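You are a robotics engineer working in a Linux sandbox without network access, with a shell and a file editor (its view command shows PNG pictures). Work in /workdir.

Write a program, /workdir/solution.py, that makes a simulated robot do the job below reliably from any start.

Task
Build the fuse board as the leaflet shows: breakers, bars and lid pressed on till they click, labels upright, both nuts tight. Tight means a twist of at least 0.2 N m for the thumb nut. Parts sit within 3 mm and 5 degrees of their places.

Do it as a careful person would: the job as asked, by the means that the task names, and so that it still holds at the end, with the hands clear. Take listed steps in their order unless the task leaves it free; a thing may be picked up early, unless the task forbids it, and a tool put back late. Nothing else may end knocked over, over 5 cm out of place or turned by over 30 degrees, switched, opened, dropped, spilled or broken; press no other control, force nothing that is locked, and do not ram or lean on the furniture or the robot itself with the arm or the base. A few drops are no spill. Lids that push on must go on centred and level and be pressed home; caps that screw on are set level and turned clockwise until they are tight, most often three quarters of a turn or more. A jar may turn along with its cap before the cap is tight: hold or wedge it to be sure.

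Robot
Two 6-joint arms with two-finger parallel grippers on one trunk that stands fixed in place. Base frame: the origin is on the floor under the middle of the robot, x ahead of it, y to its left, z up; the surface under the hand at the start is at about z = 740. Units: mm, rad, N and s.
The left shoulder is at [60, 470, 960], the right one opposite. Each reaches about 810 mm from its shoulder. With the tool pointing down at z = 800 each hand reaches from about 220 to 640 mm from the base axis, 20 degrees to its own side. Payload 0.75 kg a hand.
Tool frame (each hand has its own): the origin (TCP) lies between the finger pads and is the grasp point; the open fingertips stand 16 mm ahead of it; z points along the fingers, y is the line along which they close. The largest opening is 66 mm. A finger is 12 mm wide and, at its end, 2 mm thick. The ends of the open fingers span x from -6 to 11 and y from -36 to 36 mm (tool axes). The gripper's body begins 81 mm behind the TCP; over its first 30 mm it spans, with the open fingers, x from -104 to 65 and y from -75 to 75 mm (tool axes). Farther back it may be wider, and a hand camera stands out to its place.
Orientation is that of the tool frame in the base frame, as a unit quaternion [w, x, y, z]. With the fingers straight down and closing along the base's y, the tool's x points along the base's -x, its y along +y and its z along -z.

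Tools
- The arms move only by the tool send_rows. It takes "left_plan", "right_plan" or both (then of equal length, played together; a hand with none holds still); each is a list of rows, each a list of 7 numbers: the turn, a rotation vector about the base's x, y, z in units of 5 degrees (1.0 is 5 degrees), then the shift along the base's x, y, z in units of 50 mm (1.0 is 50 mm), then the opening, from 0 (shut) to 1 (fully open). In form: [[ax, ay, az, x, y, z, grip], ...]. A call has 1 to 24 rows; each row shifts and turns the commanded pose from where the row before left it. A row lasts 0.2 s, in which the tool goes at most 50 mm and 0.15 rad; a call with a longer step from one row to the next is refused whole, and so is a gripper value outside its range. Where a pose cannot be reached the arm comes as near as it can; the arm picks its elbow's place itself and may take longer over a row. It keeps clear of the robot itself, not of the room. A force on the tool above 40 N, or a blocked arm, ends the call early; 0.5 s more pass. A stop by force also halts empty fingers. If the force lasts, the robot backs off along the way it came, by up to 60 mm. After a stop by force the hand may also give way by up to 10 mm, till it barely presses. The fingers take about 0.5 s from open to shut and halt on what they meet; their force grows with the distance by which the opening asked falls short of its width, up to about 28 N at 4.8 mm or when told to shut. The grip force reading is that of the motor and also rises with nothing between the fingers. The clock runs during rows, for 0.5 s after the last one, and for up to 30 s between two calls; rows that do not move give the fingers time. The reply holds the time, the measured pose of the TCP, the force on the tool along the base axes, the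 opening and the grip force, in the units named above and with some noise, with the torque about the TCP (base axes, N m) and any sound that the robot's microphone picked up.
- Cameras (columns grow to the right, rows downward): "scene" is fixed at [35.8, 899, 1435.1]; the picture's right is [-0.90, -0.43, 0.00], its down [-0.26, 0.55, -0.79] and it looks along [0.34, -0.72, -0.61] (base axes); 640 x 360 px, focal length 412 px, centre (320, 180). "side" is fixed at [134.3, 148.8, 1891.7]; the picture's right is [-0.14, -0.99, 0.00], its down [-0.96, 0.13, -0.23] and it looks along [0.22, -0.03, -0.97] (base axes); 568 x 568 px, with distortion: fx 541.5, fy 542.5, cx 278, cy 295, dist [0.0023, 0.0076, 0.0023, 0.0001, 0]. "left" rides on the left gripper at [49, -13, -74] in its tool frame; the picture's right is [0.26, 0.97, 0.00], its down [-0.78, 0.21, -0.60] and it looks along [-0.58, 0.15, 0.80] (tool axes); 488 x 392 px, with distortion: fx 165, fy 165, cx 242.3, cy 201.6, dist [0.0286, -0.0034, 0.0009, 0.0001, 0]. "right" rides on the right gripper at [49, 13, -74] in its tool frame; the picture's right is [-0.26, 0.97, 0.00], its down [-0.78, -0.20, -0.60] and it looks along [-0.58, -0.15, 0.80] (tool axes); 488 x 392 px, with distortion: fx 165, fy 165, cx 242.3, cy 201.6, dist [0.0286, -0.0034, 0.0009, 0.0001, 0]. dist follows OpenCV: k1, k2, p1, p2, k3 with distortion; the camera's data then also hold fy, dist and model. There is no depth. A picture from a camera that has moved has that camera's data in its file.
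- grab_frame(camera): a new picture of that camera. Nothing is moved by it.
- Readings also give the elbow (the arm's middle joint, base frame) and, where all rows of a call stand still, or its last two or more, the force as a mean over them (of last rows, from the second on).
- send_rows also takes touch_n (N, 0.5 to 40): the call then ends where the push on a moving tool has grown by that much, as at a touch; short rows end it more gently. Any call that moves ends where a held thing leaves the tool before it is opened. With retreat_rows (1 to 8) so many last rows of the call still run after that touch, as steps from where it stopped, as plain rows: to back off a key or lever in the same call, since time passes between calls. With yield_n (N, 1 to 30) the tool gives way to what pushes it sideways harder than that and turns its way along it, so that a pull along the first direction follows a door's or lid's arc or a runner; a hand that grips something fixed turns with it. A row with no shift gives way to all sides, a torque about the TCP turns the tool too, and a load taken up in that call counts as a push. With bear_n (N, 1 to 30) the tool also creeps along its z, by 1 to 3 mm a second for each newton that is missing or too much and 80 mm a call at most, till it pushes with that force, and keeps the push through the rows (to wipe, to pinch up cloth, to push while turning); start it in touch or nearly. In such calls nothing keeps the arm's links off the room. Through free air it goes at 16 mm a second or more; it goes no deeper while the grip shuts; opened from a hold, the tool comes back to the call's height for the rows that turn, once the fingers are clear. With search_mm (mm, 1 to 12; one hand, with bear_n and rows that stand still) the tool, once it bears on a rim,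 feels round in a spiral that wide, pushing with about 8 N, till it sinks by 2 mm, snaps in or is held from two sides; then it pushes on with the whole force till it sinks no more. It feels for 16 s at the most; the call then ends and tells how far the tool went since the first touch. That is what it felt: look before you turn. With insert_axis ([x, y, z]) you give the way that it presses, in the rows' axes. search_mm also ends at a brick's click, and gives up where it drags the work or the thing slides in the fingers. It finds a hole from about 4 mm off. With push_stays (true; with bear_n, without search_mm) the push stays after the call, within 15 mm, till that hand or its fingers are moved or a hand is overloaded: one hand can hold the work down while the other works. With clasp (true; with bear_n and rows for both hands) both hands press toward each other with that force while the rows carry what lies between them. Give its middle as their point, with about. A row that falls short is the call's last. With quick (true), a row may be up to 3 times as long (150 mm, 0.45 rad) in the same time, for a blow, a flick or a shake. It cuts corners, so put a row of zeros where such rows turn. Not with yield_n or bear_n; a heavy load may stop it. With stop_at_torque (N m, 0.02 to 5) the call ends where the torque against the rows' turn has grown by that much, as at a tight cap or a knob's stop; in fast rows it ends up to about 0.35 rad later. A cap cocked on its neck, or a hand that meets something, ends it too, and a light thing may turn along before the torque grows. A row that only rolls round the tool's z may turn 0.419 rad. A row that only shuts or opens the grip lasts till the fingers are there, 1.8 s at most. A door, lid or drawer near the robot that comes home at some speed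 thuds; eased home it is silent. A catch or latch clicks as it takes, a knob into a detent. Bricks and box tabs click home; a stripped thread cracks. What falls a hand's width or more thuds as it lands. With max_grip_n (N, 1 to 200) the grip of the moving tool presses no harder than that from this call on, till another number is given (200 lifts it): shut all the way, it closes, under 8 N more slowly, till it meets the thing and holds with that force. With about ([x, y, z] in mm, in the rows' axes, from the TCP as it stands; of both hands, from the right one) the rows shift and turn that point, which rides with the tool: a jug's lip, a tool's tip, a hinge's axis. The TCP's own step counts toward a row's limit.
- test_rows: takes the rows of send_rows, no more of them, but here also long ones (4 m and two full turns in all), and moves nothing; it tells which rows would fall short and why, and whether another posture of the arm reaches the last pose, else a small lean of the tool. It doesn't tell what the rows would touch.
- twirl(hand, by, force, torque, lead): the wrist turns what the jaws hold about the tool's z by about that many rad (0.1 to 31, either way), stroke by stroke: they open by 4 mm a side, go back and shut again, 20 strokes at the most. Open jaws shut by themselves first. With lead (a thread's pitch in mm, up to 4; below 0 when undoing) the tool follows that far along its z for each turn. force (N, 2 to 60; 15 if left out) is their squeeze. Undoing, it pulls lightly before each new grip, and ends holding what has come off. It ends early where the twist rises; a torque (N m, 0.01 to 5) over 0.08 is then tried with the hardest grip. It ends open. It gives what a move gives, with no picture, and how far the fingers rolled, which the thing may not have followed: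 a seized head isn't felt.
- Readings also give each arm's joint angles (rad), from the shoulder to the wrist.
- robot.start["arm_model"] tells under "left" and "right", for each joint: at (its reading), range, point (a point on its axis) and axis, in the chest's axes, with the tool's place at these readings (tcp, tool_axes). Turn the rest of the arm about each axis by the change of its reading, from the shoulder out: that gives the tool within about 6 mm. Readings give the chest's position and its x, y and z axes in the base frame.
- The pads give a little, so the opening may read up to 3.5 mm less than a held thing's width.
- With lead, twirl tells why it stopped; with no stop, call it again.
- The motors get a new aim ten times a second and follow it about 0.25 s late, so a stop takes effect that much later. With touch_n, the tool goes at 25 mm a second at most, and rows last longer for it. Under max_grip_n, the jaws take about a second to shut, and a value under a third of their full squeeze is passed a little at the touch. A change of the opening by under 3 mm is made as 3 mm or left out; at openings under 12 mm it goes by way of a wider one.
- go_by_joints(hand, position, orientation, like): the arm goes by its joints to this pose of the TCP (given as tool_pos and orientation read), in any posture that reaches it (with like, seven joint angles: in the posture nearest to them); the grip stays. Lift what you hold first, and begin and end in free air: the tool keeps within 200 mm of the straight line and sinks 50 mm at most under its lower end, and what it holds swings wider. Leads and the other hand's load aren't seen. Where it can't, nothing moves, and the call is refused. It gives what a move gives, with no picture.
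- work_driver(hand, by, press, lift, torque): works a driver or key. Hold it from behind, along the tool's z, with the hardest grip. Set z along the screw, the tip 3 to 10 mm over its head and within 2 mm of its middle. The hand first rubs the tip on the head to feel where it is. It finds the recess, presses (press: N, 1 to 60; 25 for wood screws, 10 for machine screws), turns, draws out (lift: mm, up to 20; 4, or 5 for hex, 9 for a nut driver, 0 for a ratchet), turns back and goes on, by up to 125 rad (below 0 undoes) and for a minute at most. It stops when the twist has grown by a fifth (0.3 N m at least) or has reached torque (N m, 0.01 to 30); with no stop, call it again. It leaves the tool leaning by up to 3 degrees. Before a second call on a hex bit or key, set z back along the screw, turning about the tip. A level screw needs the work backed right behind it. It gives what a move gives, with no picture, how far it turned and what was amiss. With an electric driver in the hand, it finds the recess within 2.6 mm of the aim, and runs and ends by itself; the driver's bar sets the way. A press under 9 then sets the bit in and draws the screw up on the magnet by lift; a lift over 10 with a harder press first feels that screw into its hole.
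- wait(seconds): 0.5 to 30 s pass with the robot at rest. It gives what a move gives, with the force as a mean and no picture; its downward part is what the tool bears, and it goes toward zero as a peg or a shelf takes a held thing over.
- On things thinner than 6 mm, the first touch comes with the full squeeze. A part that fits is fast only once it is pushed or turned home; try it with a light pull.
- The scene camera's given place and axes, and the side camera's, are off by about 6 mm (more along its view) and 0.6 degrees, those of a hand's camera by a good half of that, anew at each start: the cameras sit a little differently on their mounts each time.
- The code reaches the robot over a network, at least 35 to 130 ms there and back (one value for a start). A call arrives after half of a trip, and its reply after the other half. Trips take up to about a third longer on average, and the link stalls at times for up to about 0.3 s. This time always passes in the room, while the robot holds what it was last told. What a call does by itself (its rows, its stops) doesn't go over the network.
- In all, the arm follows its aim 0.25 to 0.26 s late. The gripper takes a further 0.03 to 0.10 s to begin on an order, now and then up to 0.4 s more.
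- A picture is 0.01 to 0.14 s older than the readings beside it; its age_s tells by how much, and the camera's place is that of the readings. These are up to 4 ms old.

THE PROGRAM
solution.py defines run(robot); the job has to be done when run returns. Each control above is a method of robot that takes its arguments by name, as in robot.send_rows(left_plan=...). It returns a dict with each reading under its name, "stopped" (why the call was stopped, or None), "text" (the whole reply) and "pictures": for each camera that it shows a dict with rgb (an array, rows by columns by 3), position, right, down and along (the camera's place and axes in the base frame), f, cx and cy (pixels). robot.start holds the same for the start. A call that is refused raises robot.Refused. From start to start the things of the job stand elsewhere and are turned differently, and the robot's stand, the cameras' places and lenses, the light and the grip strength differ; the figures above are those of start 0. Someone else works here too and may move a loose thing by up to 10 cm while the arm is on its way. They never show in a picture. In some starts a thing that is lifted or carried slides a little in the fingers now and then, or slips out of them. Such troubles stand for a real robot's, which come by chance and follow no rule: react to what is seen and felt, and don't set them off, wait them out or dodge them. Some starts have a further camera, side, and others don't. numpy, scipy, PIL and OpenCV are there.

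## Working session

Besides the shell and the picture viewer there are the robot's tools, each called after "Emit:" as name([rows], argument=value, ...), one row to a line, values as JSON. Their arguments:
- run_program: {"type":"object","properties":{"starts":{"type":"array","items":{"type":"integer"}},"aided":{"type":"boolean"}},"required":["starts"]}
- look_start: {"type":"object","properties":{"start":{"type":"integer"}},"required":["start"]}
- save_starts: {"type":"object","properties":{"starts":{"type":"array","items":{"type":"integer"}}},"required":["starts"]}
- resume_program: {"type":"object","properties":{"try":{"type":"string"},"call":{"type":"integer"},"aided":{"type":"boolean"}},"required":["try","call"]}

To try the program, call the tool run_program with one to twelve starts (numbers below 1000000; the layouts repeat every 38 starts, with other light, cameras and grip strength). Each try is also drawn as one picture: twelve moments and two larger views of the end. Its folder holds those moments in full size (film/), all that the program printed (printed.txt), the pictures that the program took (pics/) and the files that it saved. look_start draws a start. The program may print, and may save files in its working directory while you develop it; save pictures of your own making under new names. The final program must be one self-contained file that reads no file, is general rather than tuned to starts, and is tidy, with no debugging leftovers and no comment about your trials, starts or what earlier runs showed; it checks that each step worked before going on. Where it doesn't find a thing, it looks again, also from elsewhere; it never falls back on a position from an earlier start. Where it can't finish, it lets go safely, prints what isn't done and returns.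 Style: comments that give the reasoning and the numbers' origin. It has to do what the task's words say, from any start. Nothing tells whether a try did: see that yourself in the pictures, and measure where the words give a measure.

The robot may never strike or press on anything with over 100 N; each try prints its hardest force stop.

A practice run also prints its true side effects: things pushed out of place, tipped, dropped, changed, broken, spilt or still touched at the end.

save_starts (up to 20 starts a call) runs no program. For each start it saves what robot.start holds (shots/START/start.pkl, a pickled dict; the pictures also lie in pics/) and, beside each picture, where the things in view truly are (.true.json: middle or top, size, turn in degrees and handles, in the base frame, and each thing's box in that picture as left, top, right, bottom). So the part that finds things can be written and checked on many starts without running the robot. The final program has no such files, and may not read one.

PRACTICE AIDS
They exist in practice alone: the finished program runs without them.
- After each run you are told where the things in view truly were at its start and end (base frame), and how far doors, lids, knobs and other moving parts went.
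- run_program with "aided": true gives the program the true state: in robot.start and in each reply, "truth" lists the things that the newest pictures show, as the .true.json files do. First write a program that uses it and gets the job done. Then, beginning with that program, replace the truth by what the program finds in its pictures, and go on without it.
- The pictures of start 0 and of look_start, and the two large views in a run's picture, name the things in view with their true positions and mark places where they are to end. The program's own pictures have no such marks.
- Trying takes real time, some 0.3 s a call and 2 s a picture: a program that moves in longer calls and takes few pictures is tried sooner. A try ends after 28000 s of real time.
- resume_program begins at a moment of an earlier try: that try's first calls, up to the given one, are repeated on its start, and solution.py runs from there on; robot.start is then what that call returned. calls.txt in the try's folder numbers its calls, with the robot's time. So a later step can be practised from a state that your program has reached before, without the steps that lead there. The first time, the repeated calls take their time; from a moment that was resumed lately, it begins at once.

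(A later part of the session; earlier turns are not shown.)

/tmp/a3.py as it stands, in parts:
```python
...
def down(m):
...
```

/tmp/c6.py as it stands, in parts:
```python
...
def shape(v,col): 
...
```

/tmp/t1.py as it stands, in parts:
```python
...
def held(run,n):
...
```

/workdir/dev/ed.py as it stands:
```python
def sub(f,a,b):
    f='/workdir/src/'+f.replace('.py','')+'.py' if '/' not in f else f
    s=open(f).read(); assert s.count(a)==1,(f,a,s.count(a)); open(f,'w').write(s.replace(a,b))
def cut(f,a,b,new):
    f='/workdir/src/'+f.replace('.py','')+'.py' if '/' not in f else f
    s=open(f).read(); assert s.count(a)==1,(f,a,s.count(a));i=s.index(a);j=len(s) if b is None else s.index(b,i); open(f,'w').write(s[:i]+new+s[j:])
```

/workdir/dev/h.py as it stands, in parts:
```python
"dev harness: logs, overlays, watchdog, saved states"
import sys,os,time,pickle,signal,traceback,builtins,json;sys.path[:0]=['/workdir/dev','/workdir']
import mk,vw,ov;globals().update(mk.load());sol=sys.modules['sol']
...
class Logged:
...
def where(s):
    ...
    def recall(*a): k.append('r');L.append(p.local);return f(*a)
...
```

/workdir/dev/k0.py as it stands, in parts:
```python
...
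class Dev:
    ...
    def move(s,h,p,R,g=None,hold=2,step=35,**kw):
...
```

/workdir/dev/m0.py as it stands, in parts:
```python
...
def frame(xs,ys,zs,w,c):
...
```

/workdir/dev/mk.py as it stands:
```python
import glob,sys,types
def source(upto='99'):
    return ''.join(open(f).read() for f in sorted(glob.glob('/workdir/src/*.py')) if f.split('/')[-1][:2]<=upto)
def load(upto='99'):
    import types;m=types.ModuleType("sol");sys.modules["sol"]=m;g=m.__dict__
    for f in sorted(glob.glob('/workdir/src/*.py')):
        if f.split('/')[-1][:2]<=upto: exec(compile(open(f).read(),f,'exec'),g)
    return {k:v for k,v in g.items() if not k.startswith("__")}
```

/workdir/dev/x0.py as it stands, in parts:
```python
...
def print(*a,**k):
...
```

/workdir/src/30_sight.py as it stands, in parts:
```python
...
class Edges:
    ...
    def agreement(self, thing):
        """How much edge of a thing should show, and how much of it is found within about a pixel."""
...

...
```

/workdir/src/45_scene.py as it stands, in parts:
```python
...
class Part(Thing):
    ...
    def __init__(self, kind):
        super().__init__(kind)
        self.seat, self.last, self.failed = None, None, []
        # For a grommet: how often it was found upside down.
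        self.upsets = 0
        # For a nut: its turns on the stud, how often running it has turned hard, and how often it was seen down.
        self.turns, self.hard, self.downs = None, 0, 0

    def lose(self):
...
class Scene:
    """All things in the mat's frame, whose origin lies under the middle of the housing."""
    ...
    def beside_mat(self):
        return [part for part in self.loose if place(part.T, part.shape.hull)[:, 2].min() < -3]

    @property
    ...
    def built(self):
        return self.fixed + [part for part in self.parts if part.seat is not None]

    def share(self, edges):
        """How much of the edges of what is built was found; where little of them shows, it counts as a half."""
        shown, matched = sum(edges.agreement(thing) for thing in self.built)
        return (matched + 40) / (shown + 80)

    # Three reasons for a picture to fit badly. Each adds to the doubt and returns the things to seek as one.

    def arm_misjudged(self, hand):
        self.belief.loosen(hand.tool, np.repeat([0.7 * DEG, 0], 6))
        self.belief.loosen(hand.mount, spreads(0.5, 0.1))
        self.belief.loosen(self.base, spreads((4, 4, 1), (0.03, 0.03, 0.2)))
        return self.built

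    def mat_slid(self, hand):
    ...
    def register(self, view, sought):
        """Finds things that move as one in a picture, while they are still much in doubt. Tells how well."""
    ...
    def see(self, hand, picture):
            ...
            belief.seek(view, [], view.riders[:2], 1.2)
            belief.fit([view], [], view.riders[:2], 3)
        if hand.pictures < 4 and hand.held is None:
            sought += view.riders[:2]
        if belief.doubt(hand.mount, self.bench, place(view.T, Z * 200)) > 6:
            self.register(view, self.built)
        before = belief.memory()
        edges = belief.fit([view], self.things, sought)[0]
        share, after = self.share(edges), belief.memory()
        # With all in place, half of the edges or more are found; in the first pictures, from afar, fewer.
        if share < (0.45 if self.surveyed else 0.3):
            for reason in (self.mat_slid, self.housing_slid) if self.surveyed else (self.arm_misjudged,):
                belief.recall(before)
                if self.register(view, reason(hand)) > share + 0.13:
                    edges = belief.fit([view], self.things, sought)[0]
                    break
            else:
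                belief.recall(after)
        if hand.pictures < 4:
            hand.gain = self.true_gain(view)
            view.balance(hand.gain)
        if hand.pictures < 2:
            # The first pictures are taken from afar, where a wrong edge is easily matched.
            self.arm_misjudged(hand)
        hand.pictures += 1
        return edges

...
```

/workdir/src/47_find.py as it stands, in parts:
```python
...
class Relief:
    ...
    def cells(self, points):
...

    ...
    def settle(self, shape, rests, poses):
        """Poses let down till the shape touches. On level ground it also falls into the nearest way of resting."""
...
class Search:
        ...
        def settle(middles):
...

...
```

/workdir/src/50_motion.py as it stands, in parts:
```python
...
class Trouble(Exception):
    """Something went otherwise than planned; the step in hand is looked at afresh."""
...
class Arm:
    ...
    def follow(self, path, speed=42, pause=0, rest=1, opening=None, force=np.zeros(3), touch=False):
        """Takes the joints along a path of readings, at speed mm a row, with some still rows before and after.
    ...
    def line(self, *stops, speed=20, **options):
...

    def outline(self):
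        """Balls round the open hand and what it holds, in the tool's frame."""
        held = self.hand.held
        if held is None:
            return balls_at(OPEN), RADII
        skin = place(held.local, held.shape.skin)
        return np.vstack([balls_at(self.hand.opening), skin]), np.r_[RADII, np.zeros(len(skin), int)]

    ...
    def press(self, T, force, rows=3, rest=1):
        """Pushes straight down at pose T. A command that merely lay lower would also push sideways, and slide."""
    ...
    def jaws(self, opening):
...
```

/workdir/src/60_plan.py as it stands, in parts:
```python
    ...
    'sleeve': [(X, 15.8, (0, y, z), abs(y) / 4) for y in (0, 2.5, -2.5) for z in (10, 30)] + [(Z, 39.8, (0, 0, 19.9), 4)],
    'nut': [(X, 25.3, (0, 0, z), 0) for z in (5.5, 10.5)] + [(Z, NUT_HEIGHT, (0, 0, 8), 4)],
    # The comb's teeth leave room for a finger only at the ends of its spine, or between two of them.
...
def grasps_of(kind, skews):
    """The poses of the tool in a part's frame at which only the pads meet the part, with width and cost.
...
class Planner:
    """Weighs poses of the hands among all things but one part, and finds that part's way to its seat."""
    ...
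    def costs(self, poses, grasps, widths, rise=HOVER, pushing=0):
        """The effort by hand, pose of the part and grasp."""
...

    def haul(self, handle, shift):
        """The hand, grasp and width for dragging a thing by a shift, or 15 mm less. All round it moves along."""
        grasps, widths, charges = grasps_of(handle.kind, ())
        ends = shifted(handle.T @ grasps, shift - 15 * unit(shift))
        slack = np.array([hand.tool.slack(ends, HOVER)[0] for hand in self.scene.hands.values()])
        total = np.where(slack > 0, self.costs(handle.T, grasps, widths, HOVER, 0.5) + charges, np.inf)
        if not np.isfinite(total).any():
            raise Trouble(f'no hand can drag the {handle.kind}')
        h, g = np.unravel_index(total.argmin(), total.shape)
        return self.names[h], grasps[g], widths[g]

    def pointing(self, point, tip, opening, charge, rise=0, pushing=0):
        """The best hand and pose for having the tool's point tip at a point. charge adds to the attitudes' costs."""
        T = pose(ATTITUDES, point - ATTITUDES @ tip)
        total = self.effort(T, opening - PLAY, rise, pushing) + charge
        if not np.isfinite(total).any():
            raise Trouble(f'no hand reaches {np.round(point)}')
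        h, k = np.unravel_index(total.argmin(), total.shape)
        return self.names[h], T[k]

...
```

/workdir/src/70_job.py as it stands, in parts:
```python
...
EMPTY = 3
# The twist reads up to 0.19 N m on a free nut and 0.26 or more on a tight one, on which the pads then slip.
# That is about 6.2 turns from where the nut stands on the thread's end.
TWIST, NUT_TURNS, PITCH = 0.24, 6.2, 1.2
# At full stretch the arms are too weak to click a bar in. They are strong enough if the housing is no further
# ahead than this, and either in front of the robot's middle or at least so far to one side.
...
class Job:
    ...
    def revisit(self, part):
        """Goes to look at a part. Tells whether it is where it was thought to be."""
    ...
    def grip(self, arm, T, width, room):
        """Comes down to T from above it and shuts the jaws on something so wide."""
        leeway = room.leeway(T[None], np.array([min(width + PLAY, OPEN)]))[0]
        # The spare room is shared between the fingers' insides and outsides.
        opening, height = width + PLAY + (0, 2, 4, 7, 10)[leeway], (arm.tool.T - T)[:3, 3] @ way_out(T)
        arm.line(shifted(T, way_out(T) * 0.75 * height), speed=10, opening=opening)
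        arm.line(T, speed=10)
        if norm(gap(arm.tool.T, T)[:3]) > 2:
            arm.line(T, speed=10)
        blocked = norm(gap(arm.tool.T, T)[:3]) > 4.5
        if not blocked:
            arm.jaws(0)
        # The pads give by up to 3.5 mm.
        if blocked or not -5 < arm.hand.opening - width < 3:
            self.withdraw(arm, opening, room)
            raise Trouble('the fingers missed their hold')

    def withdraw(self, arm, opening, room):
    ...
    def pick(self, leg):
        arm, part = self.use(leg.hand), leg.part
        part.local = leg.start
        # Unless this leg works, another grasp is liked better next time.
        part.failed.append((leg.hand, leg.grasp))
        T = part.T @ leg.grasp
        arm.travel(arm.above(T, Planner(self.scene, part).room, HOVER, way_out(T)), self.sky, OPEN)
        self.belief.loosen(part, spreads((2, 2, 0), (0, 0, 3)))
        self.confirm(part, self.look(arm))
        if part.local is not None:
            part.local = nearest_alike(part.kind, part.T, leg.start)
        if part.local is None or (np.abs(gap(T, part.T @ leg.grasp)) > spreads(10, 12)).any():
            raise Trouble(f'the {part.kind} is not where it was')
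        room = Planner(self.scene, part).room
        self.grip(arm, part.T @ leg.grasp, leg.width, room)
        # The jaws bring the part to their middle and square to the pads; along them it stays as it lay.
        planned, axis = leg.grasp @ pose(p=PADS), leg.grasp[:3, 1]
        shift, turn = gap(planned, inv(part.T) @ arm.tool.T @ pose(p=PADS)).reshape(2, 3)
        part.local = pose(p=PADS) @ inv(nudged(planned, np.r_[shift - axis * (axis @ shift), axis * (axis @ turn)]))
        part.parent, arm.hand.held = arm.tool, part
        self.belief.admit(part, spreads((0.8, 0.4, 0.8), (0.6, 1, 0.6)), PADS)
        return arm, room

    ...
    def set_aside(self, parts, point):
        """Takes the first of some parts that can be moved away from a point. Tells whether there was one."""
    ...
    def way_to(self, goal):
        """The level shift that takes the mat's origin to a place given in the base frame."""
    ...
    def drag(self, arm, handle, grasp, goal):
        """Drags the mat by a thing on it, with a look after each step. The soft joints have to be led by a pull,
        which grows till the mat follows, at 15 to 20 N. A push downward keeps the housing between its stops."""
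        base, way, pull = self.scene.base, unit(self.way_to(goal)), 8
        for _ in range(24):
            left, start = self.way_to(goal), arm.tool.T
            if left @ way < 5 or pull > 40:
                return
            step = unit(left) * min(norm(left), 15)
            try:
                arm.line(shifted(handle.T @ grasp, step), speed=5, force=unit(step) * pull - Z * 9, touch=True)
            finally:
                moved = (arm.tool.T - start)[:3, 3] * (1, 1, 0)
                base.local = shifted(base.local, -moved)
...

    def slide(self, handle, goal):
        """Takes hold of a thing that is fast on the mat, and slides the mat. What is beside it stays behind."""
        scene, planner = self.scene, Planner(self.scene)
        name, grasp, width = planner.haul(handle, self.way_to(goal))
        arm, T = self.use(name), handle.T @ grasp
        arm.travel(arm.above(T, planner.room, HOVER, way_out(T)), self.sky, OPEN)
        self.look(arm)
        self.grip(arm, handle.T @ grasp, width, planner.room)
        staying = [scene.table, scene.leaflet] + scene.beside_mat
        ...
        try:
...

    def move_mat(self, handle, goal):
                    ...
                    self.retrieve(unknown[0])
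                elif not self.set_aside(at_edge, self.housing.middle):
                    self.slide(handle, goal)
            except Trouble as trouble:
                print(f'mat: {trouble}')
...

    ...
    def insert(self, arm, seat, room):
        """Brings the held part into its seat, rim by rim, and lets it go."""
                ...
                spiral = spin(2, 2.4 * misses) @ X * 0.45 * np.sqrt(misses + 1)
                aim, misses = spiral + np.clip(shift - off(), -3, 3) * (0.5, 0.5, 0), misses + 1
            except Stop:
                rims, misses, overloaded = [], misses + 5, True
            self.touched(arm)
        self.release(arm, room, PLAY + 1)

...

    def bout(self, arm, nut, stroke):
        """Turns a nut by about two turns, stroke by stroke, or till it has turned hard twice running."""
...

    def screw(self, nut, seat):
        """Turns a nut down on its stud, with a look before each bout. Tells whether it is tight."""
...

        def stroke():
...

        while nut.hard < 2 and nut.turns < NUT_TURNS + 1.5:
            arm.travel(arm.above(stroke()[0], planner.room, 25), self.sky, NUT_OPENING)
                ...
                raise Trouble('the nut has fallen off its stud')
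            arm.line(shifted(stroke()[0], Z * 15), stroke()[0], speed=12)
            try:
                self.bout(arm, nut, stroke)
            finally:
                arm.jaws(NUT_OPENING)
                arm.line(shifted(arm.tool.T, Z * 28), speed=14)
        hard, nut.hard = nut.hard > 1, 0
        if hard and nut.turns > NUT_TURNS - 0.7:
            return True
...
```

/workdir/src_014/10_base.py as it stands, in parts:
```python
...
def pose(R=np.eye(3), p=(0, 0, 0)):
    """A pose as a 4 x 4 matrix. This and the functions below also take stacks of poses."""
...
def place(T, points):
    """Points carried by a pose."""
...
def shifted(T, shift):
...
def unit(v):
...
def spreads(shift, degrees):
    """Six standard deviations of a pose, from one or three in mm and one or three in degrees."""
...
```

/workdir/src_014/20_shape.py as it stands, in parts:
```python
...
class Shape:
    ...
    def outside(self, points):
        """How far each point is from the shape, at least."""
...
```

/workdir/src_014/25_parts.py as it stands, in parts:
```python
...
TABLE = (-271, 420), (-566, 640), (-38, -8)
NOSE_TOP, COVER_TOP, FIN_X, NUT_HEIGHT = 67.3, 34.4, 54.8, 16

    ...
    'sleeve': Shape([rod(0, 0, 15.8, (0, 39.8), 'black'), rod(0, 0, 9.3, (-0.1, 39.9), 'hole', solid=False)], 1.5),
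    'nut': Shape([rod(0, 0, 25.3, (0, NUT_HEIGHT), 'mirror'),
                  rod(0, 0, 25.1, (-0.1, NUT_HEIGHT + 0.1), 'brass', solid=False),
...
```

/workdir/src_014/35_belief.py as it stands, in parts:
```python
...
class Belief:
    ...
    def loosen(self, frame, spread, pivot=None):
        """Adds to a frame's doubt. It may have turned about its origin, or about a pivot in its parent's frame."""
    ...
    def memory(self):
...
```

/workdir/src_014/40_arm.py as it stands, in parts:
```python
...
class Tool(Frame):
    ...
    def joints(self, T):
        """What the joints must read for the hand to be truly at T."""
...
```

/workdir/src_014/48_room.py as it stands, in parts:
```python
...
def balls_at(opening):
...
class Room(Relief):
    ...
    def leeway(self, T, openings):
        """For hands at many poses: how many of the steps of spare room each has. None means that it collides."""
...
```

View /workdir/v/a.png

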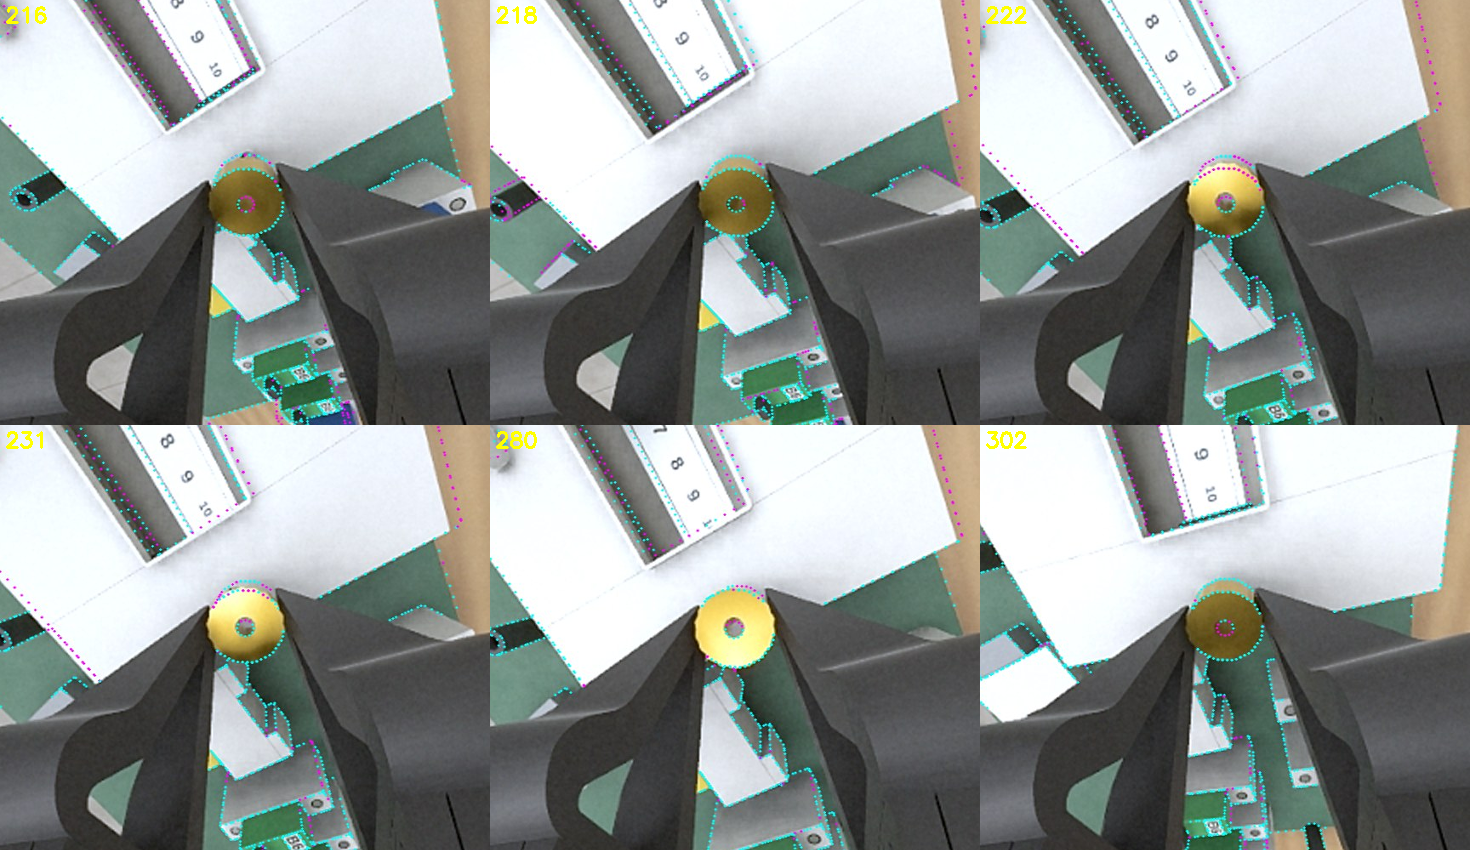

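```bash
cd /workdir; cp -r src src_015; cat > /tmp/e1.py <<'EOF'
import sys;sys.path.insert(0,'/workdir/dev')
from ed import *
sub('45_scene',"""        return [part for part in self.loose if place(part.T, part.shape.hull)[:, 2].min() < -3]
""","""        return [part for part in self.loose if self.mat.shape.outside((part.middle * (1, 1, 0) - 4 * Z)[None])[0] > 0]
""")
sub('45_scene',"""    # Three reasons for""","""    def found(self, edges):
        \"\"\"How much edge was found of all that isn't in a hand.\"\"\"
        return sum(edges.agreement(thing)[1] for thing in self.built + self.loose)

    # Three reasons for""")
cut('45_scene',"        share, after = self.share(edges), belief.memory()","        if hand.pictures < 4:\n            hand.gain","""        share, readings = self.share(edges), [(self.found(edges), belief.memory(), edges)]
        # With all in place, half of the edges or more are found; in the first pictures, from afar, fewer.
        if share < (0.45 if self.surveyed else 0.3):
            # A reason is believed only if it explains so many more points. The housing seldom leaves its stops.
            reasons = ((self.mat_slid, 30), (self.housing_slid, 80)) if self.surveyed else ((self.arm_misjudged, 0),)
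            for reason, toll in reasons:
                belief.recall(before)
                if self.register(view, reason(hand)) > share + 0.1:
                    edges = belief.fit([view], self.things, sought)[0]
                    readings.append((self.found(edges) - toll, belief.memory(), edges))
            _, after, edges = max(readings, key=lambda reading: reading[0])
            belief.recall(after)
""")
EOF
./py /tmp/e1.py; grep -n "def cut" -A8 dev/ed.py; sed -n 128,165p src/45_scene.py; grep -n "def outside" -A12 src/20_shape.py
```

```text
4:def cut(f,a,b,new):
5-    f='/workdir/src/'+f.replace('.py','')+'.py' if '/' not in f else f
6-    s=open(f).read(); assert s.count(a)==1,(f,a,s.count(a));i=s.index(a);j=len(s) if b is None else s.index(b,i); open(f,'w').write(s[:i]+new+s[j:])
        return share

    def see(self, hand, picture):
        """Corrects the hand and all things that its picture shows. Returns the edges that were sought.
        The camera's place is reckoned from the tool's reading, by which the arm is also steered."""
        belief, tool = self.belief, hand.tool
        kept = 0.9 * np.exp(-norm(tool.q - hand.seen_at) / 0.5)
        belief.fade(tool, np.repeat([1, kept], 6), WANDER)
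        tool.wander, hand.seen_at = tool.wander * kept, tool.q
        view = View(picture, hand.mount, first_gain(picture) if hand.gain is None else hand.gain, hand.fingers())
        sought = self.things
        if hand.pictures == 0:
            belief.seek(view, [], view.riders[:2], 1.2)
            belief.fit([view], [], view.riders[:2], 3)
        if hand.pictures < 4 and hand.held is None:
            sought += view.riders[:2]
        if belief.doubt(hand.mount, self.bench, place(view.T, Z * 200)) > 6:
            self.register(view, self.built)
        before = belief.memory()
        edges = belief.fit([view], self.things, sought)[0]
        share, readings = self.share(edges), [(self.found(edges), belief.memory(), edges)]
        # With all in place, half of the edges or more are found; in the first pictures, from afar, fewer.
        if share < (0.45 if self.surveyed else 0.3):
            # A reason is believed only if it explains so many more points. The housing seldom leaves its stops.
            reasons = ((self.mat_slid, 30), (self.housing_slid, 80)) if self.surveyed else ((self.arm_misjudged, 0),)
            for reason, toll in reasons:
                belief.recall(before)
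                if self.register(view, reason(hand)) > share + 0.1:
                    edges = belief.fit([view], self.things, sought)[0]
                    readings.append((self.found(edges) - toll, belief.memory(), edges))
            _, after, edges = max(readings, key=lambda reading: reading[0])
            belief.recall(after)
        if hand.pictures < 4:
            hand.gain = self.true_gain(view)
            view.balance(hand.gain)
        if hand.pictures < 2:
            # The first pictures are taken from afar, where a wrong edge is easily matched.
            self.arm_misjudged(hand)
64:    def outside(self, points):
65-        """How far each point is from the shape, at least."""
66-        return self.heights(points)[:, self.solid].min(1)
67-
68-    def colour_at(self, points):
69-        """Colour of the last piece that holds each point, or -1."""
70-        inside = self.heights(points) < 0
71-        last = inside.shape[1] - 1 - inside[:, ::-1].argmax(1)
72-        return np.where(inside.any(1), self.colour[last], -1)
73-
74-    def sample_edges(self):
75-        rows, first = [], 0
76-        for corners, faces in zip(self.corners, self.faces):
```

```bash
cd /workdir; cat > dev/reg.py <<'EOF'
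import sys,pickle,os;sys.path[:0]=['/workdir/dev','/workdir']
import mk;globals().update(mk.load())
np.set_printoptions(precision=1,suppress=True,linewidth=220)
old=Scene.found
def found(s,e):
    r=old(s,e);print('      found %.0f share %.2f'%(r,s.share(e)),gap(B,s.base.T)[:3],gap(H,s.housing.T)[:3]);return r
Scene.found=found
for run in sys.argv[1:]:
    ns=sorted({int(l.split()[0]) for l in open(f'/workdir/runs/{run}/out.txt') if ' register ' in l})
    L={e[0]:e for e in pickle.load(open(f'/workdir/runs/{run}/log.pkl','rb'))}
    for n in ns[:12]:
        f=f'/workdir/runs/{run}/hold/{n}.pkl'
        if not os.path.exists(f): continue
        s,name=pickle.load(open(f,'rb'));p=dict(L[n][4]['pic']);p['rgb']=cv2.imdecode(p['rgb'],1)
        h=s.hands[name];s.belief.loosen(h.held, spreads((0.7, 0.2, 0.7), (0.6, 1.2, 0.6)), PADS)
        B,H=s.base.T,s.housing.T;print(run,n,h.held.kind);s.see(h,p);print('   ->',gap(B,s.base.T)[:3],gap(H,s.housing.T)[:3])
EOF
./py dev/reg.py 015_start40 015_start46 014_start37 014_start14 014_start8 2>&1 | head -90
```

```text
015_start40 68 main
      found 833 share 0.45 [ 0.2  0.  -0.3] [-0.  0. -0.]
      found 843 share 0.59 [ 0.2  0.1 -0.2] [-7.  15.2  0.1]
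   -> [ 0.2  0.  -0.3] [-0.  0. -0.]
015_start46 79 earth
      found 579 share 0.40 [ 0.4  0.2 -0.2] [ 0.   0.2 -0. ]
      found 577 share 0.56 [ 2.1  1.7 -0.1] [-0.  -0.4 -0. ]
      found 574 share 0.56 [ 0.4  0.  -0.2] [-1.7 -2.7  0.3]
   -> [ 0.4  0.2 -0.2] [ 0.   0.2 -0. ]
015_start46 91 earth
      found 163 share 0.31 [ 3.9  0.7 -0.1] [ 0.1 -0.1  0. ]
      found 342 share 0.61 [-2.2  2.7 -0.1] [-0.3  0.8 -0. ]
      found 345 share 0.61 [-2.3 -1.2 -0.1] [0.  0.3 0.1]
   -> [-2.2  2.7 -0.1] [-0.3  0.8 -0. ]
015_start46 218 nut
      found 740 share 0.43 [ 0.  0. -0.] [-0.   0.2 -0. ]
      found 610 share 0.58 [-2.6 -0.6 -0. ] [1.  0.4 0.3]
      found 769 share 0.60 [-0.1 -0.1 -0. ] [3.2 1.5 4.2]
   -> [ 0.  0. -0.] [-0.   0.2 -0. ]
015_start46 289 nut
      found 370 share 0.37 [ 0.5 -0.1 -0.1] [-0.6 -1.1 -0.1]
      found 274 share 0.66 [ 0.7 -1.   0.1] [-1. -0. -0.]
      found 277 share 0.61 [0.4 0.1 0. ] [-2.1  0.7 -0.9]
   -> [ 0.5 -0.1 -0.1] [-0.6 -1.1 -0.1]
```

```bash
cd /workdir; cat > /tmp/e2.py <<'EOF'
import sys;sys.path.insert(0,'/workdir/dev')
from ed import *
cut('45_scene',"    def found(self, edges):","    # Three reasons for",'''    def merit(self, edges, places):
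        """How well a picture is explained, in points of edge. Those of loose parts, whose places are less sure,
        count less. To have the base or the housing far from their former places costs up to 100."""
        built, loose = (sum(edges.agreement(thing)[1] for thing in things) for things in (self.built, self.loose))
        jump = max(norm((frame.T - T)[:3, 3]) for frame, T in zip((self.base, self.housing), places))
        return built + 0.3 * loose - min(jump ** 2 / 2, 100) * self.surveyed

''')
cut('45_scene',"        before = belief.memory()\n        edges = belief.fit([view], self.things, sought)[0]","        if hand.pictures < 4:\n            hand.gain","""        before, places = belief.memory(), (self.base.T, self.housing.T)
        edges = belief.fit([view], self.things, sought)[0]
        share = self.share(edges)
        # With all in place, half of the edges or more are found; in the first pictures, from afar, fewer.
        if share < (0.45 if self.surveyed else 0.3):
            readings = [(self.merit(edges, places), belief.memory(), edges)]
            for reason in (self.mat_slid, self.housing_slid) if self.surveyed else (self.arm_misjudged,):
                belief.recall(before)
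                if self.register(view, reason(hand)) > share + 0.11:
                    edges = belief.fit([view], self.things, sought)[0]
                    readings.append((self.merit(edges, places), belief.memory(), edges))
            _, after, edges = max(readings, key=lambda reading: reading[0])
            belief.recall(after)
""")
EOF
./py /tmp/e2.py; sed -i 's/Scene.found/Scene.merit/g; s/def found(s,e):/def found(s,e,p):/; s/r=old(s,e);/r=old(s,e,p);/' dev/reg.py; sed -i 's/ns\[:12\]/ns[:30]/' dev/reg.py; ./py dev/reg.py 015_start40 015_start46 015_start52 2>&1 | head -90; ls runs/014_start37 runs/014_start8 | head -30
```

```text
015_start40 68 main
      found 263 share 0.45 [ 0.2  0.  -0.3] [-0.  0. -0.]
      found 173 share 0.59 [ 0.2  0.1 -0.2] [-7.  15.2  0.1]
   -> [ 0.2  0.  -0.3] [-0.  0. -0.]
015_start40 154 earth
      found 56 share 0.43 [ 0.3  0.  -0. ] [ 0. -0. -0.]
      found 11 share 0.55 [ 6.1  3.7 -0. ] [-0.  0. -0.]
   -> [ 0.3  0.  -0. ] [ 0. -0. -0.]
015_start40 208 cover
      found 288 share 0.45 [-0.1  0.  -0. ] [-0.  0. -0.]
   -> [-0.1  0.  -0. ] [-0.  0. -0.]
015_start40 212 cover
      found 287 share 0.44 [-0.2  0.1  0. ] [-0.3  0.4 -0. ]
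   -> [-0.2  0.1  0. ] [-0.3  0.4 -0. ]
015_start40 250 cover
      found 172 share 0.43 [-0.4  0.6  0. ] [-0.1  0.   0. ]
   -> [-0.4  0.6  0. ] [-0.1  0.   0. ]
015_start40 252 cover
      found 56 share 0.23 [-0.2  0.6 -0. ] [ 0.1  0.3 -0. ]
      found 29 share 0.23 [ 0.  8. -0.] [ 1.7  0.9 -0. ]
      found 58 share 0.27 [ 0.   0.2 -0. ] [-0.4 -5.6 -0.5]
   -> [ 0.   0.2 -0. ] [-0.4 -5.6 -0.5]
015_start40 257 cover
      found 31 share 0.28 [ 0.2  0.4 -0. ] [-0. -0.  0.]
      found -75 share 0.52 [ 31.9 -16.3  -0. ] [0.7 0.  0. ]
   -> [ 0.2  0.4 -0. ] [-0. -0.  0.]
015_start40 262 cover
      found 19 share 0.33 [-0.1  0.8  0. ] [-0.2 -0.  -0. ]
      found -92 share 0.51 [13.1 -5.9 -0. ] [ 0.3 -0.   0. ]
      found -34 share 0.50 [ 0.4 -0.2 -0. ] [-7.4  4.3 -0.4]
   -> [-0.1  0.8  0. ] [-0.2 -0.  -0. ]
015_start40 302 cover
      found 128 share 0.36 [-0.2  0.3  0. ] [ 0.  0. -0.]
      found 155 share 0.64 [-19.9   1.1  -0. ] [-0.1 -0.8 -0. ]
      found 115 share 0.63 [-0.   0.1 -0. ] [18.9  0.6 -0.5]
   -> [-19.9   1.1  -0. ] [-0.1 -0.8 -0. ]
015_start40 324 cover
      found 80 share 0.44 [ 0.6 -0.2  0. ] [-0.1  0.   0. ]
   -> [ 0.6 -0.2  0. ] [-0.1  0.   0. ]
015_start40 326 cover
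      found 58 share 0.43 [ 0.3 -0.5  0. ] [0. 0. 0.]
   -> [ 0.3 -0.5  0. ] [0. 0. 0.]
015_start40 331 cover
      found 57 share 0.35 [0.  0.2 0. ] [-0.3 -0.   0. ]
   -> [0.  0.2 0. ] [-0.3 -0.   0. ]
015_start46 79 earth
      found 198 share 0.40 [ 0.4  0.2 -0.2] [ 0.   0.2 -0. ]
      found 215 share 0.55 [ 2.2  1.8 -0.1] [-0.  -0.4 -0. ]
      found 214 share 0.55 [ 0.4  0.  -0.2] [-1.7 -1.6  0. ]
   -> [ 2.2  1.8 -0.1] [-0.  -0.4 -0. ]
015_start46 91 earth
      found 117 share 0.31 [ 3.9  0.7 -0.1] [ 0.1 -0.1  0. ]
      found 282 share 0.61 [-2.2  2.9 -0.1] [-0.2  0.8 -0. ]
      found 286 share 0.61 [-2.4 -1.2 -0.1] [-0.2  0.4 -0. ]
   -> [-2.4 -1.2 -0.1] [-0.2  0.4 -0. ]
015_start46 218 nut
      found 308 share 0.43 [ 0.  0. -0.] [-0.   0.2 -0. ]
      found 303 share 0.59 [-3. -1. -0.] [0.8 0.4 0.3]
      found 325 share 0.60 [-0.1 -0.1 -0. ] [3.2 1.5 4.1]
   -> [-0.1 -0.1 -0. ] [3.2 1.5 4.1]
015_start46 289 nut
      found 136 share 0.37 [ 0.5 -0.1 -0.1] [-0.6 -1.1 -0.1]
      found 146 share 0.66 [ 0.8 -0.9  0.1] [-0.9 -0.1 -0. ]
      found 127 share 0.61 [0.4 0.2 0. ] [-2.2  0.6 -1. ]
   -> [ 0.8 -0.9  0.1] [-0.9 -0.1 -0. ]
015_start52 120 earth
      found 192 share 0.45 [-0.1  1.1  0.1] [-0.4 -0.  -0. ]
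      found 174 share 0.52 [ 1.7  1.6 -0.1] [-0.4  0.4 -0. ]
      found 130 share 0.61 [0.3 0.3 0. ] [0.9 3.5 0.3]
   -> [-0.1  1.1  0.1] [-0.4 -0.  -0. ]
runs/014_start37:
calls.txt
film
film.png
found.pkl
hold
log.pkl
out.txt
ov
pics
printed.txt
solution.py
st

runs/014_start8:
calls.txt
film
film.png
found.pkl
hold
log.pkl
out.txt
ov
pics
printed.txt
solution.py
st
```

```bash
cd /workdir; cat > /tmp/e3.py <<'EOF'
import sys;sys.path.insert(0,'/workdir/dev')
from ed import *
sub('50_motion',"    def outline(self):",'''    def settle(self, T):
        """Goes straight to T, and once more if friction has left the hand over 2 mm off."""
        self.line(T, speed=10)
        if norm(gap(self.tool.T, T)[:3]) > 2:
            self.line(T, speed=10)

    def outline(self):''')
sub('70_job',"""        arm.line(T, speed=10)
        if norm(gap(arm.tool.T, T)[:3]) > 2:
            arm.line(T, speed=10)
""","        arm.settle(T)\n")
cut('70_job',"# The twist reads up to","# At full stretch","""# The nuts' thread: its pitch in mm, and the turns from where a nut stands on its end till it is tight.
PITCH, NUT_TURNS = 1.2, 6.1
""")
cut('70_job',"    def bout(self","    def screw(self",'''    def wring(self, arm, nut, poses, pause):
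        """Turns a nut through some poses, 5 degrees apart, and counts the signs running that it is tight: a twist
        of 0.12 N m more than on the free nut, one of 0.24 more, and pads that roll aside on it."""
        start, signs = place(arm.tool.T, PADS), nut.signs
        # A tight nut may roll out of the pads, which ends the move.
        nut.signs += 1
        # Till the thread has caught, the nut is pressed down.
        force, speed = -Z * 4 * (nut.turns < 1.5), 44 if poses[0, 2, 2] < -0.99 else 34
        arm.follow(arm.tool.joints(poses), speed, pause, opening=0, force=force, touch=True)
        if abs(arm.hand.opening - NUT_WIDTH) > 3:
            raise Trouble('the fingers have lost the nut')
        twist, rolled = arm.twist - np.median(nut.twists), norm((place(arm.tool.T, PADS) - start)[:2]) > 3
        new = sum(map(int, (twist > 0.12, twist > 0.24, rolled and not pause)))
        nut.signs, nut.twists = (signs + new) * (new > 0), nut.twists + [arm.twist]
        nut.local = shifted(nut.local, -Z * PITCH * len(poses) / 72 * (nut.turns < NUT_TURNS))
        nut.turns += len(poses) / 72
        if force.any():
            arm.press(arm.tool.T, 0, rows=1, rest=0)

    def bout(self, arm, nut, stroke):
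        """Turns a nut by about two turns, stroke by stroke, or till there are three signs that it is tight."""
        begun = nut.turns
        while True:
            poses = stroke()
            late = nut.signs or nut.turns + len(poses) / 72 > NUT_TURNS - 0.5
            if late:
                arm.jaws(0)
                if abs(arm.hand.opening - NUT_WIDTH) > 3:
                    raise Trouble('the fingers missed the nut')
            # Near the end it goes by 25 degrees at a time, and after each sign the fingers take a fresh hold.
            for piece in np.array_split(np.arange(1, len(poses)), (len(poses) - 1) // 5 if late else 1):
                self.wring(arm, nut, poses[piece], 0 if late else 2)
                if nut.signs:
                    break
            if nut.signs >= 3 or nut.turns > begun + 1.9:
                return
            arm.follow(arm.tool.joints(stroke()[piece[-1]::-1]), 44, pause=2, rest=0, opening=NUT_OPENING)

''')
sub('70_job',"while nut.hard < 2 and","while nut.signs < 3 and")
sub('70_job',"""            arm.line(shifted(stroke()[0], Z * 15), stroke()[0], speed=12)
""","""            arm.line(shifted(stroke()[0], Z * 15), speed=12)
            arm.settle(stroke()[0])
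""")
sub('70_job',"""                arm.jaws(NUT_OPENING)
                arm.line(shifted(arm.tool.T, Z * 28), speed=14)
        hard, nut.hard = nut.hard > 1, 0
""","""                self.withdraw(arm, NUT_OPENING, planner.room)
        hard, nut.signs = nut.signs >= 3, 0
""")
sub('45_scene',"""        # For a nut: its turns on the stud, how often running it has turned hard, and how often it was seen down.
        self.turns, self.hard, self.downs = None, 0, 0
""","""        # For a nut: its turns on the stud, the signs that it is tight, and how often it was seen to be down.
        self.turns, self.signs, self.downs = None, 0, 0
        # The twists that were read while it turned; the joints' friction alone makes about 0.1 N m.
        self.twists = [0.1]
""")
sub('25_parts',"NOSE_TOP, COVER_TOP, FIN_X, NUT_HEIGHT = 67.3, 34.4, 54.8, 16","NOSE_TOP, COVER_TOP, FIN_X, NUT_WIDTH, NUT_HEIGHT = 67.3, 34.4, 54.8, 25.3, 16")
sub('25_parts',"rod(0, 0, 25.3, (0, NUT_HEIGHT)","rod(0, 0, NUT_WIDTH, (0, NUT_HEIGHT)")
sub('60_plan',"(X, 25.3, (0, 0, z), 0)","(X, NUT_WIDTH, (0, 0, z), 0)")
# drag
sub('70_job',"if left @ way < 5 or pull > 40:","if left @ way < 8 or norm(left) < 14 or pull > 40:")
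sub('70_job',"""        base, way, pull = self.scene.base, unit(self.way_to(goal)), 8
""","""        base, way, pull = self.scene.base, unit(self.way_to(goal)), 8
        # The housing has about 3 mm of play between its stops.
        self.belief.loosen(self.housing, spreads((2, 2, 0), (0, 0, 0.3)))
""")
cut('70_job',"    def slide(self","        arm, T = self.use(name), handle.T @ grasp",'''    def slide(self, handle, goal):
        """Takes hold of a thing that is fast on the mat, and slides the mat; what is beside it stays behind.
        Tells whether a hand could set about it."""
        scene, planner = self.scene, Planner(self.scene)
        cost, name, grasp, width = planner.haul(handle, self.way_to(goal))
        if not np.isfinite(cost):
            return False
''')
sub('70_job',"""            if part.local is not None:
                self.revisit(part)

    def move_mat""","""            if part.local is not None:
                self.revisit(part)
        return True

    def move_mat""")
sub('70_job',"""                elif not self.set_aside(at_edge, self.housing.middle):
                    self.slide(handle, goal)
""","""                elif not self.set_aside(at_edge, self.housing.middle) and not self.slide(handle, goal):
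                    return
""")
cut('60_plan',"    def haul(self","    def pointing(",'''    def haul(self, handle, shift):
        """The cost, hand, grasp and width for dragging a thing by a shift, or as much of it as can be done.
        All round the thing moves along with it."""
        grasps, widths, charges = grasps_of(handle.kind, SKEWS[1])
        total, short = self.costs(handle.T, grasps, widths, HOVER, 0.5) + charges, np.inf
        for way in np.linspace(12, max(norm(shift) - 10, 12), 5):
            ends = shifted(handle.T @ grasps, way * unit(shift))
            slack = np.array([hand.tool.slack(ends, HOVER)[0] for hand in self.scene.hands.values()])
            short = np.where(slack > 0, norm(shift) - way, short)
        total = total + short / 2
        h, g = np.unravel_index(total.argmin(), total.shape)
        return total[h, g], self.names[h], grasps[g], widths[g]

''')
# insert: a caught part may have turned in the fingers
sub('70_job',"""                aim, misses = spiral + np.clip(shift - off(), -3, 3) * (0.5, 0.5, 0), misses + 1
""","""                aim, misses = spiral + np.clip(shift - off(), -3, 3) * (0.5, 0.5, 0), misses + 1
                # It may also have turned between the pads, and has so for sure if it stands well over the rim.
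                misses += 3 * (off()[2] > entry + 5)
                self.belief.loosen(part, spreads(0, (0, 100 / part.shape.radius, 0)), PADS)
""")
EOF
./py /tmp/e3.py; grep -n "\.twists\b" src/*.py | grep -v "self.twists(\|frame.twists(" ; grep -n "def twists" src/*.py
```

```text
src/45_scene.py:42:        self.twists = [0.1]
src/70_job.py:559:        twist, rolled = arm.twist - np.median(nut.twists), norm((place(arm.tool.T, PADS) - start)[:2]) > 3
src/70_job.py:561:        nut.signs, nut.twists = (signs + new) * (new > 0), nut.twists + [arm.twist]
src/30_sight.py:30:    def twists(self):
src/35_belief.py:40:    def twists(self, frame):
src/40_arm.py:82:    def twists(self):
```

```bash
cd /workdir; sed -i 's/self.twists = \[0.1\]/self.torques = [0.1]/' src/45_scene.py; sed -i 's/nut\.twists/nut.torques/g' src/70_job.py; cat > /tmp/t1.py <<'EOF'
import sys,pickle,os,time;sys.path[:0]=['/workdir/dev','/workdir']
import mk;globals().update(mk.load())
np.set_printoptions(precision=1,suppress=True,linewidth=220)
J=pickle.load(open('/workdir/runs/015_start46/st/208.pkl','rb'));s=J.scene
cover=[p for p in s.parts if p.kind=='cover'][0]
print(inv(s.base.T)[:3,3],gap(np.eye(4),s.housing.T))
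P=Planner(s)
for at in ((530,0),(530,100),(530,-100),(530,150),(545,0)):
  s.base.local=pose(p=(-at[0],-at[1],-748))
  P=Planner(s)
  for sh in ((50,0,0),(100,-50,0),(50,-50,0),(0,50,0),(50,50,0)):
    t=time.time();c,n,g,w=P.haul(cover,np.array(sh,float));T=cover.T@g
    ok=[d for d in range(0,130,5) if s.hands[n].tool.slack(shifted(T,unit(np.array(sh,float))*d)[None],40)[0][0]>0]
    print(at,sh,'%.1f'%c,n,'lean %.0f'%(np.arccos(-T[2,2])/DEG),'skew %.0f'%(np.arcsin(T[2,1])/DEG),place(g,PADS),'to',max(ok,default=0),'%.1fs'%(time.time()-t))
EOF
./py /tmp/t1.py
```

```text
[529.8  -7.3 747.5] [-1.5  0.8  2.6  0.  -0.  -0. ]
(530, 0) (50, 0, 0) inf left lean 51 skew 0 [54.8  0.  43. ] to 0 0.1s
(530, 0) (100, -50, 0) inf left lean 51 skew 0 [54.8  0.  43. ] to 0 0.0s
(530, 0) (50, -50, 0) inf left lean 51 skew 0 [54.8  0.  43. ] to 0 0.0s
(530, 0) (0, 50, 0) inf left lean 51 skew 0 [54.8  0.  43. ] to 125 0.0s
(530, 0) (50, 50, 0) inf left lean 51 skew 0 [54.8  0.  43. ] to 0 0.0s
(530, 100) (50, 0, 0) inf left lean 51 skew 0 [54.8  0.  43. ] to 35 0.0s
(530, 100) (100, -50, 0) inf left lean 51 skew 0 [54.8  0.  43. ] to 30 0.0s
(530, 100) (50, -50, 0) inf left lean 51 skew 0 [54.8  0.  43. ] to 35 0.0s
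(530, 100) (0, 50, 0) inf left lean 51 skew 0 [54.8  0.  43. ] to 125 0.0s
(530, 100) (50, 50, 0) inf left lean 51 skew 0 [54.8  0.  43. ] to 70 0.0s
(530, -100) (50, 0, 0) inf left lean 51 skew 0 [54.8  0.  43. ] to 0 0.0s
(530, -100) (100, -50, 0) inf left lean 51 skew 0 [54.8  0.  43. ] to 0 0.0s
(530, -100) (50, -50, 0) inf left lean 51 skew 0 [54.8  0.  43. ] to 0 0.0s
(530, -100) (0, 50, 0) inf left lean 51 skew 0 [54.8  0.  43. ] to 125 0.0s
(530, -100) (50, 50, 0) inf left lean 51 skew 0 [54.8  0.  43. ] to 0 0.0s
(530, 150) (50, 0, 0) inf left lean 51 skew 0 [54.8  0.  43. ] to 50 0.0s
(530, 150) (100, -50, 0) inf left lean 51 skew 0 [54.8  0.  43. ] to 50 0.0s
(530, 150) (50, -50, 0) inf left lean 51 skew 0 [54.8  0.  43. ] to 55 0.0s
(530, 150) (0, 50, 0) inf left lean 51 skew 0 [54.8  0.  43. ] to 125 0.0s
(530, 150) (50, 50, 0) inf left lean 51 skew 0 [54.8  0.  43. ] to 90 0.0s
(545, 0) (50, 0, 0) inf left lean 51 skew 0 [54.8  0.  43. ] to 0 0.0s
(545, 0) (100, -50, 0) inf left lean 51 skew 0 [54.8  0.  43. ] to 0 0.0s
(545, 0) (50, -50, 0) inf left lean 51 skew 0 [54.8  0.  43. ] to 0 0.0s
(545, 0) (0, 50, 0) inf left lean 51 skew 0 [54.8  0.  43. ] to 125 0.0s
(545, 0) (50, 50, 0) inf left lean 51 skew 0 [54.8  0.  43. ] to 0 0.0s
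```

```bash
cd /workdir; cat > /tmp/t2.py <<'EOF'
import sys,pickle,os,time;sys.path[:0]=['/workdir/dev','/workdir']
import mk;globals().update(mk.load())
np.set_printoptions(precision=1,suppress=True,linewidth=220)
J=pickle.load(open('/workdir/runs/015_start46/st/208.pkl','rb'));s=J.scene
cover=[p for p in s.parts if p.kind=='cover'][0]
print(gap(np.eye(4),s.housing.T)/np.r_[1,1,1,DEG,DEG,DEG])
for P in Planner(s),Planner(s,cover):
    g,w,c=grasps_of('cover',());T=cover.T@g
    print(len(g),P.room.leeway(T,w+PLAY),np.isfinite(P.costs(cover.T,g,w)).sum())
    k=np.argmin(T[:,2,2]);pts=place(T[k],balls_at(w[k]+PLAY));hr=pts[:,2]-RADII+10-P.room.grown[(RADII,*P.room.cells(pts))];print(hr.min(),BALLS[hr.argmin()],RADII[hr.argmin()],pts[hr.argmin()])
EOF
./py /tmp/t2.py; grep -n "class Relief" -A32 src/47_find.py
```

```text
[-1.5  0.8  2.6  1.7 -0.  -0.4]
56 [0 0 0 0 0 0 0 0 0 0 0 0 0 0 0 0 0 0 0 0 0 0 0 0 0 0 0 0 0 0 0 0 0 0 0 0 0 0 0 0 0 0 0 0 0 0 0 0 0 0 0 0 0 0 0 0] 0
-2.121705830974335 [-2.4 -1.5 15.5] 0 [43.6 -5.  69.9]
56 [4 4 4 4 4 4 4 4 4 4 4 4 4 4 4 4 4 4 4 4 4 4 4 4 4 4 4 4 4 4 4 4 4 4 4 4 4 4 4 4 4 4 4 4 4 4 4 4 4 4 4 4 4 4 4 4] 20
58.878294169025665 [-2.4 -1.5 15.5] 0 [43.6 -5.  69.9]
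48:class Relief:
49-    """The height of the table and of some things on it, on a grid of 1 mm that reaches from trunk to leaflet."""
50-
51-    def __init__(self, things):
52-        self.corner = np.array([-440, -640])
53-        self.map = np.full((760, 1320), MAT[2][0], np.float32)
54-        pieces = [place(thing.T, corners) for thing in things
55-                  for corners, solid in zip(thing.shape.corners, thing.shape.solid) if solid]
56-        for corners in sorted(pieces, key=lambda corners: corners[:, 2].max()):
57-            outline = cv2.convexHull(((corners[:, :2] - self.corner)[:, ::-1] * 16).astype(np.int32))
58-            cv2.fillConvexPoly(self.map, outline, corners[:, 2].max(), cv2.LINE_4, 4)
59-
60-    def cells(self, points):
61-        return tuple(np.clip(points[..., k] - self.corner[k] + 0.5, 0, self.map.shape[k] - 1).astype(np.int32)
62-                     for k in (0, 1))
63-
64-    def under(self, points):
65-        return self.map[self.cells(points)]
66-
67-    def footing(self, shape, poses):
68-        """Points on a shape and the ground under them, 2 mm inward: a part may lie right beside a step."""
69-        points = place(poses, shape.skin)
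70-        return points, self.under(points + 2 * unit((place(poses, shape.middle)[..., None, :] - points) * (1, 1, 0)))
71-
72-    def level(self, shape, poses):
73-        return np.ptp(self.footing(shape, poses)[1], axis=-1) < 1
74-
75-    def settle(self, shape, rests, poses):
76-        """Poses let down till the shape touches. On level ground it also falls into the nearest way of resting."""
77-        ups = np.array(rests)[:, 2]
78-        up = np.einsum('kij,kj->ki', poses[:, :3, :3], ups[(poses[:, 2, :3] @ ups.T).argmax(1)])
79-        turn = unit(np.cross(up, Z)) * (np.arccos(np.clip(up[:, 2], -1, 1)) * self.level(shape, poses))[:, None]
80-        poses = nudged(poses @ pose(p=shape.middle), np.c_[0 * turn, turn]) @ pose(p=-shape.middle)
```

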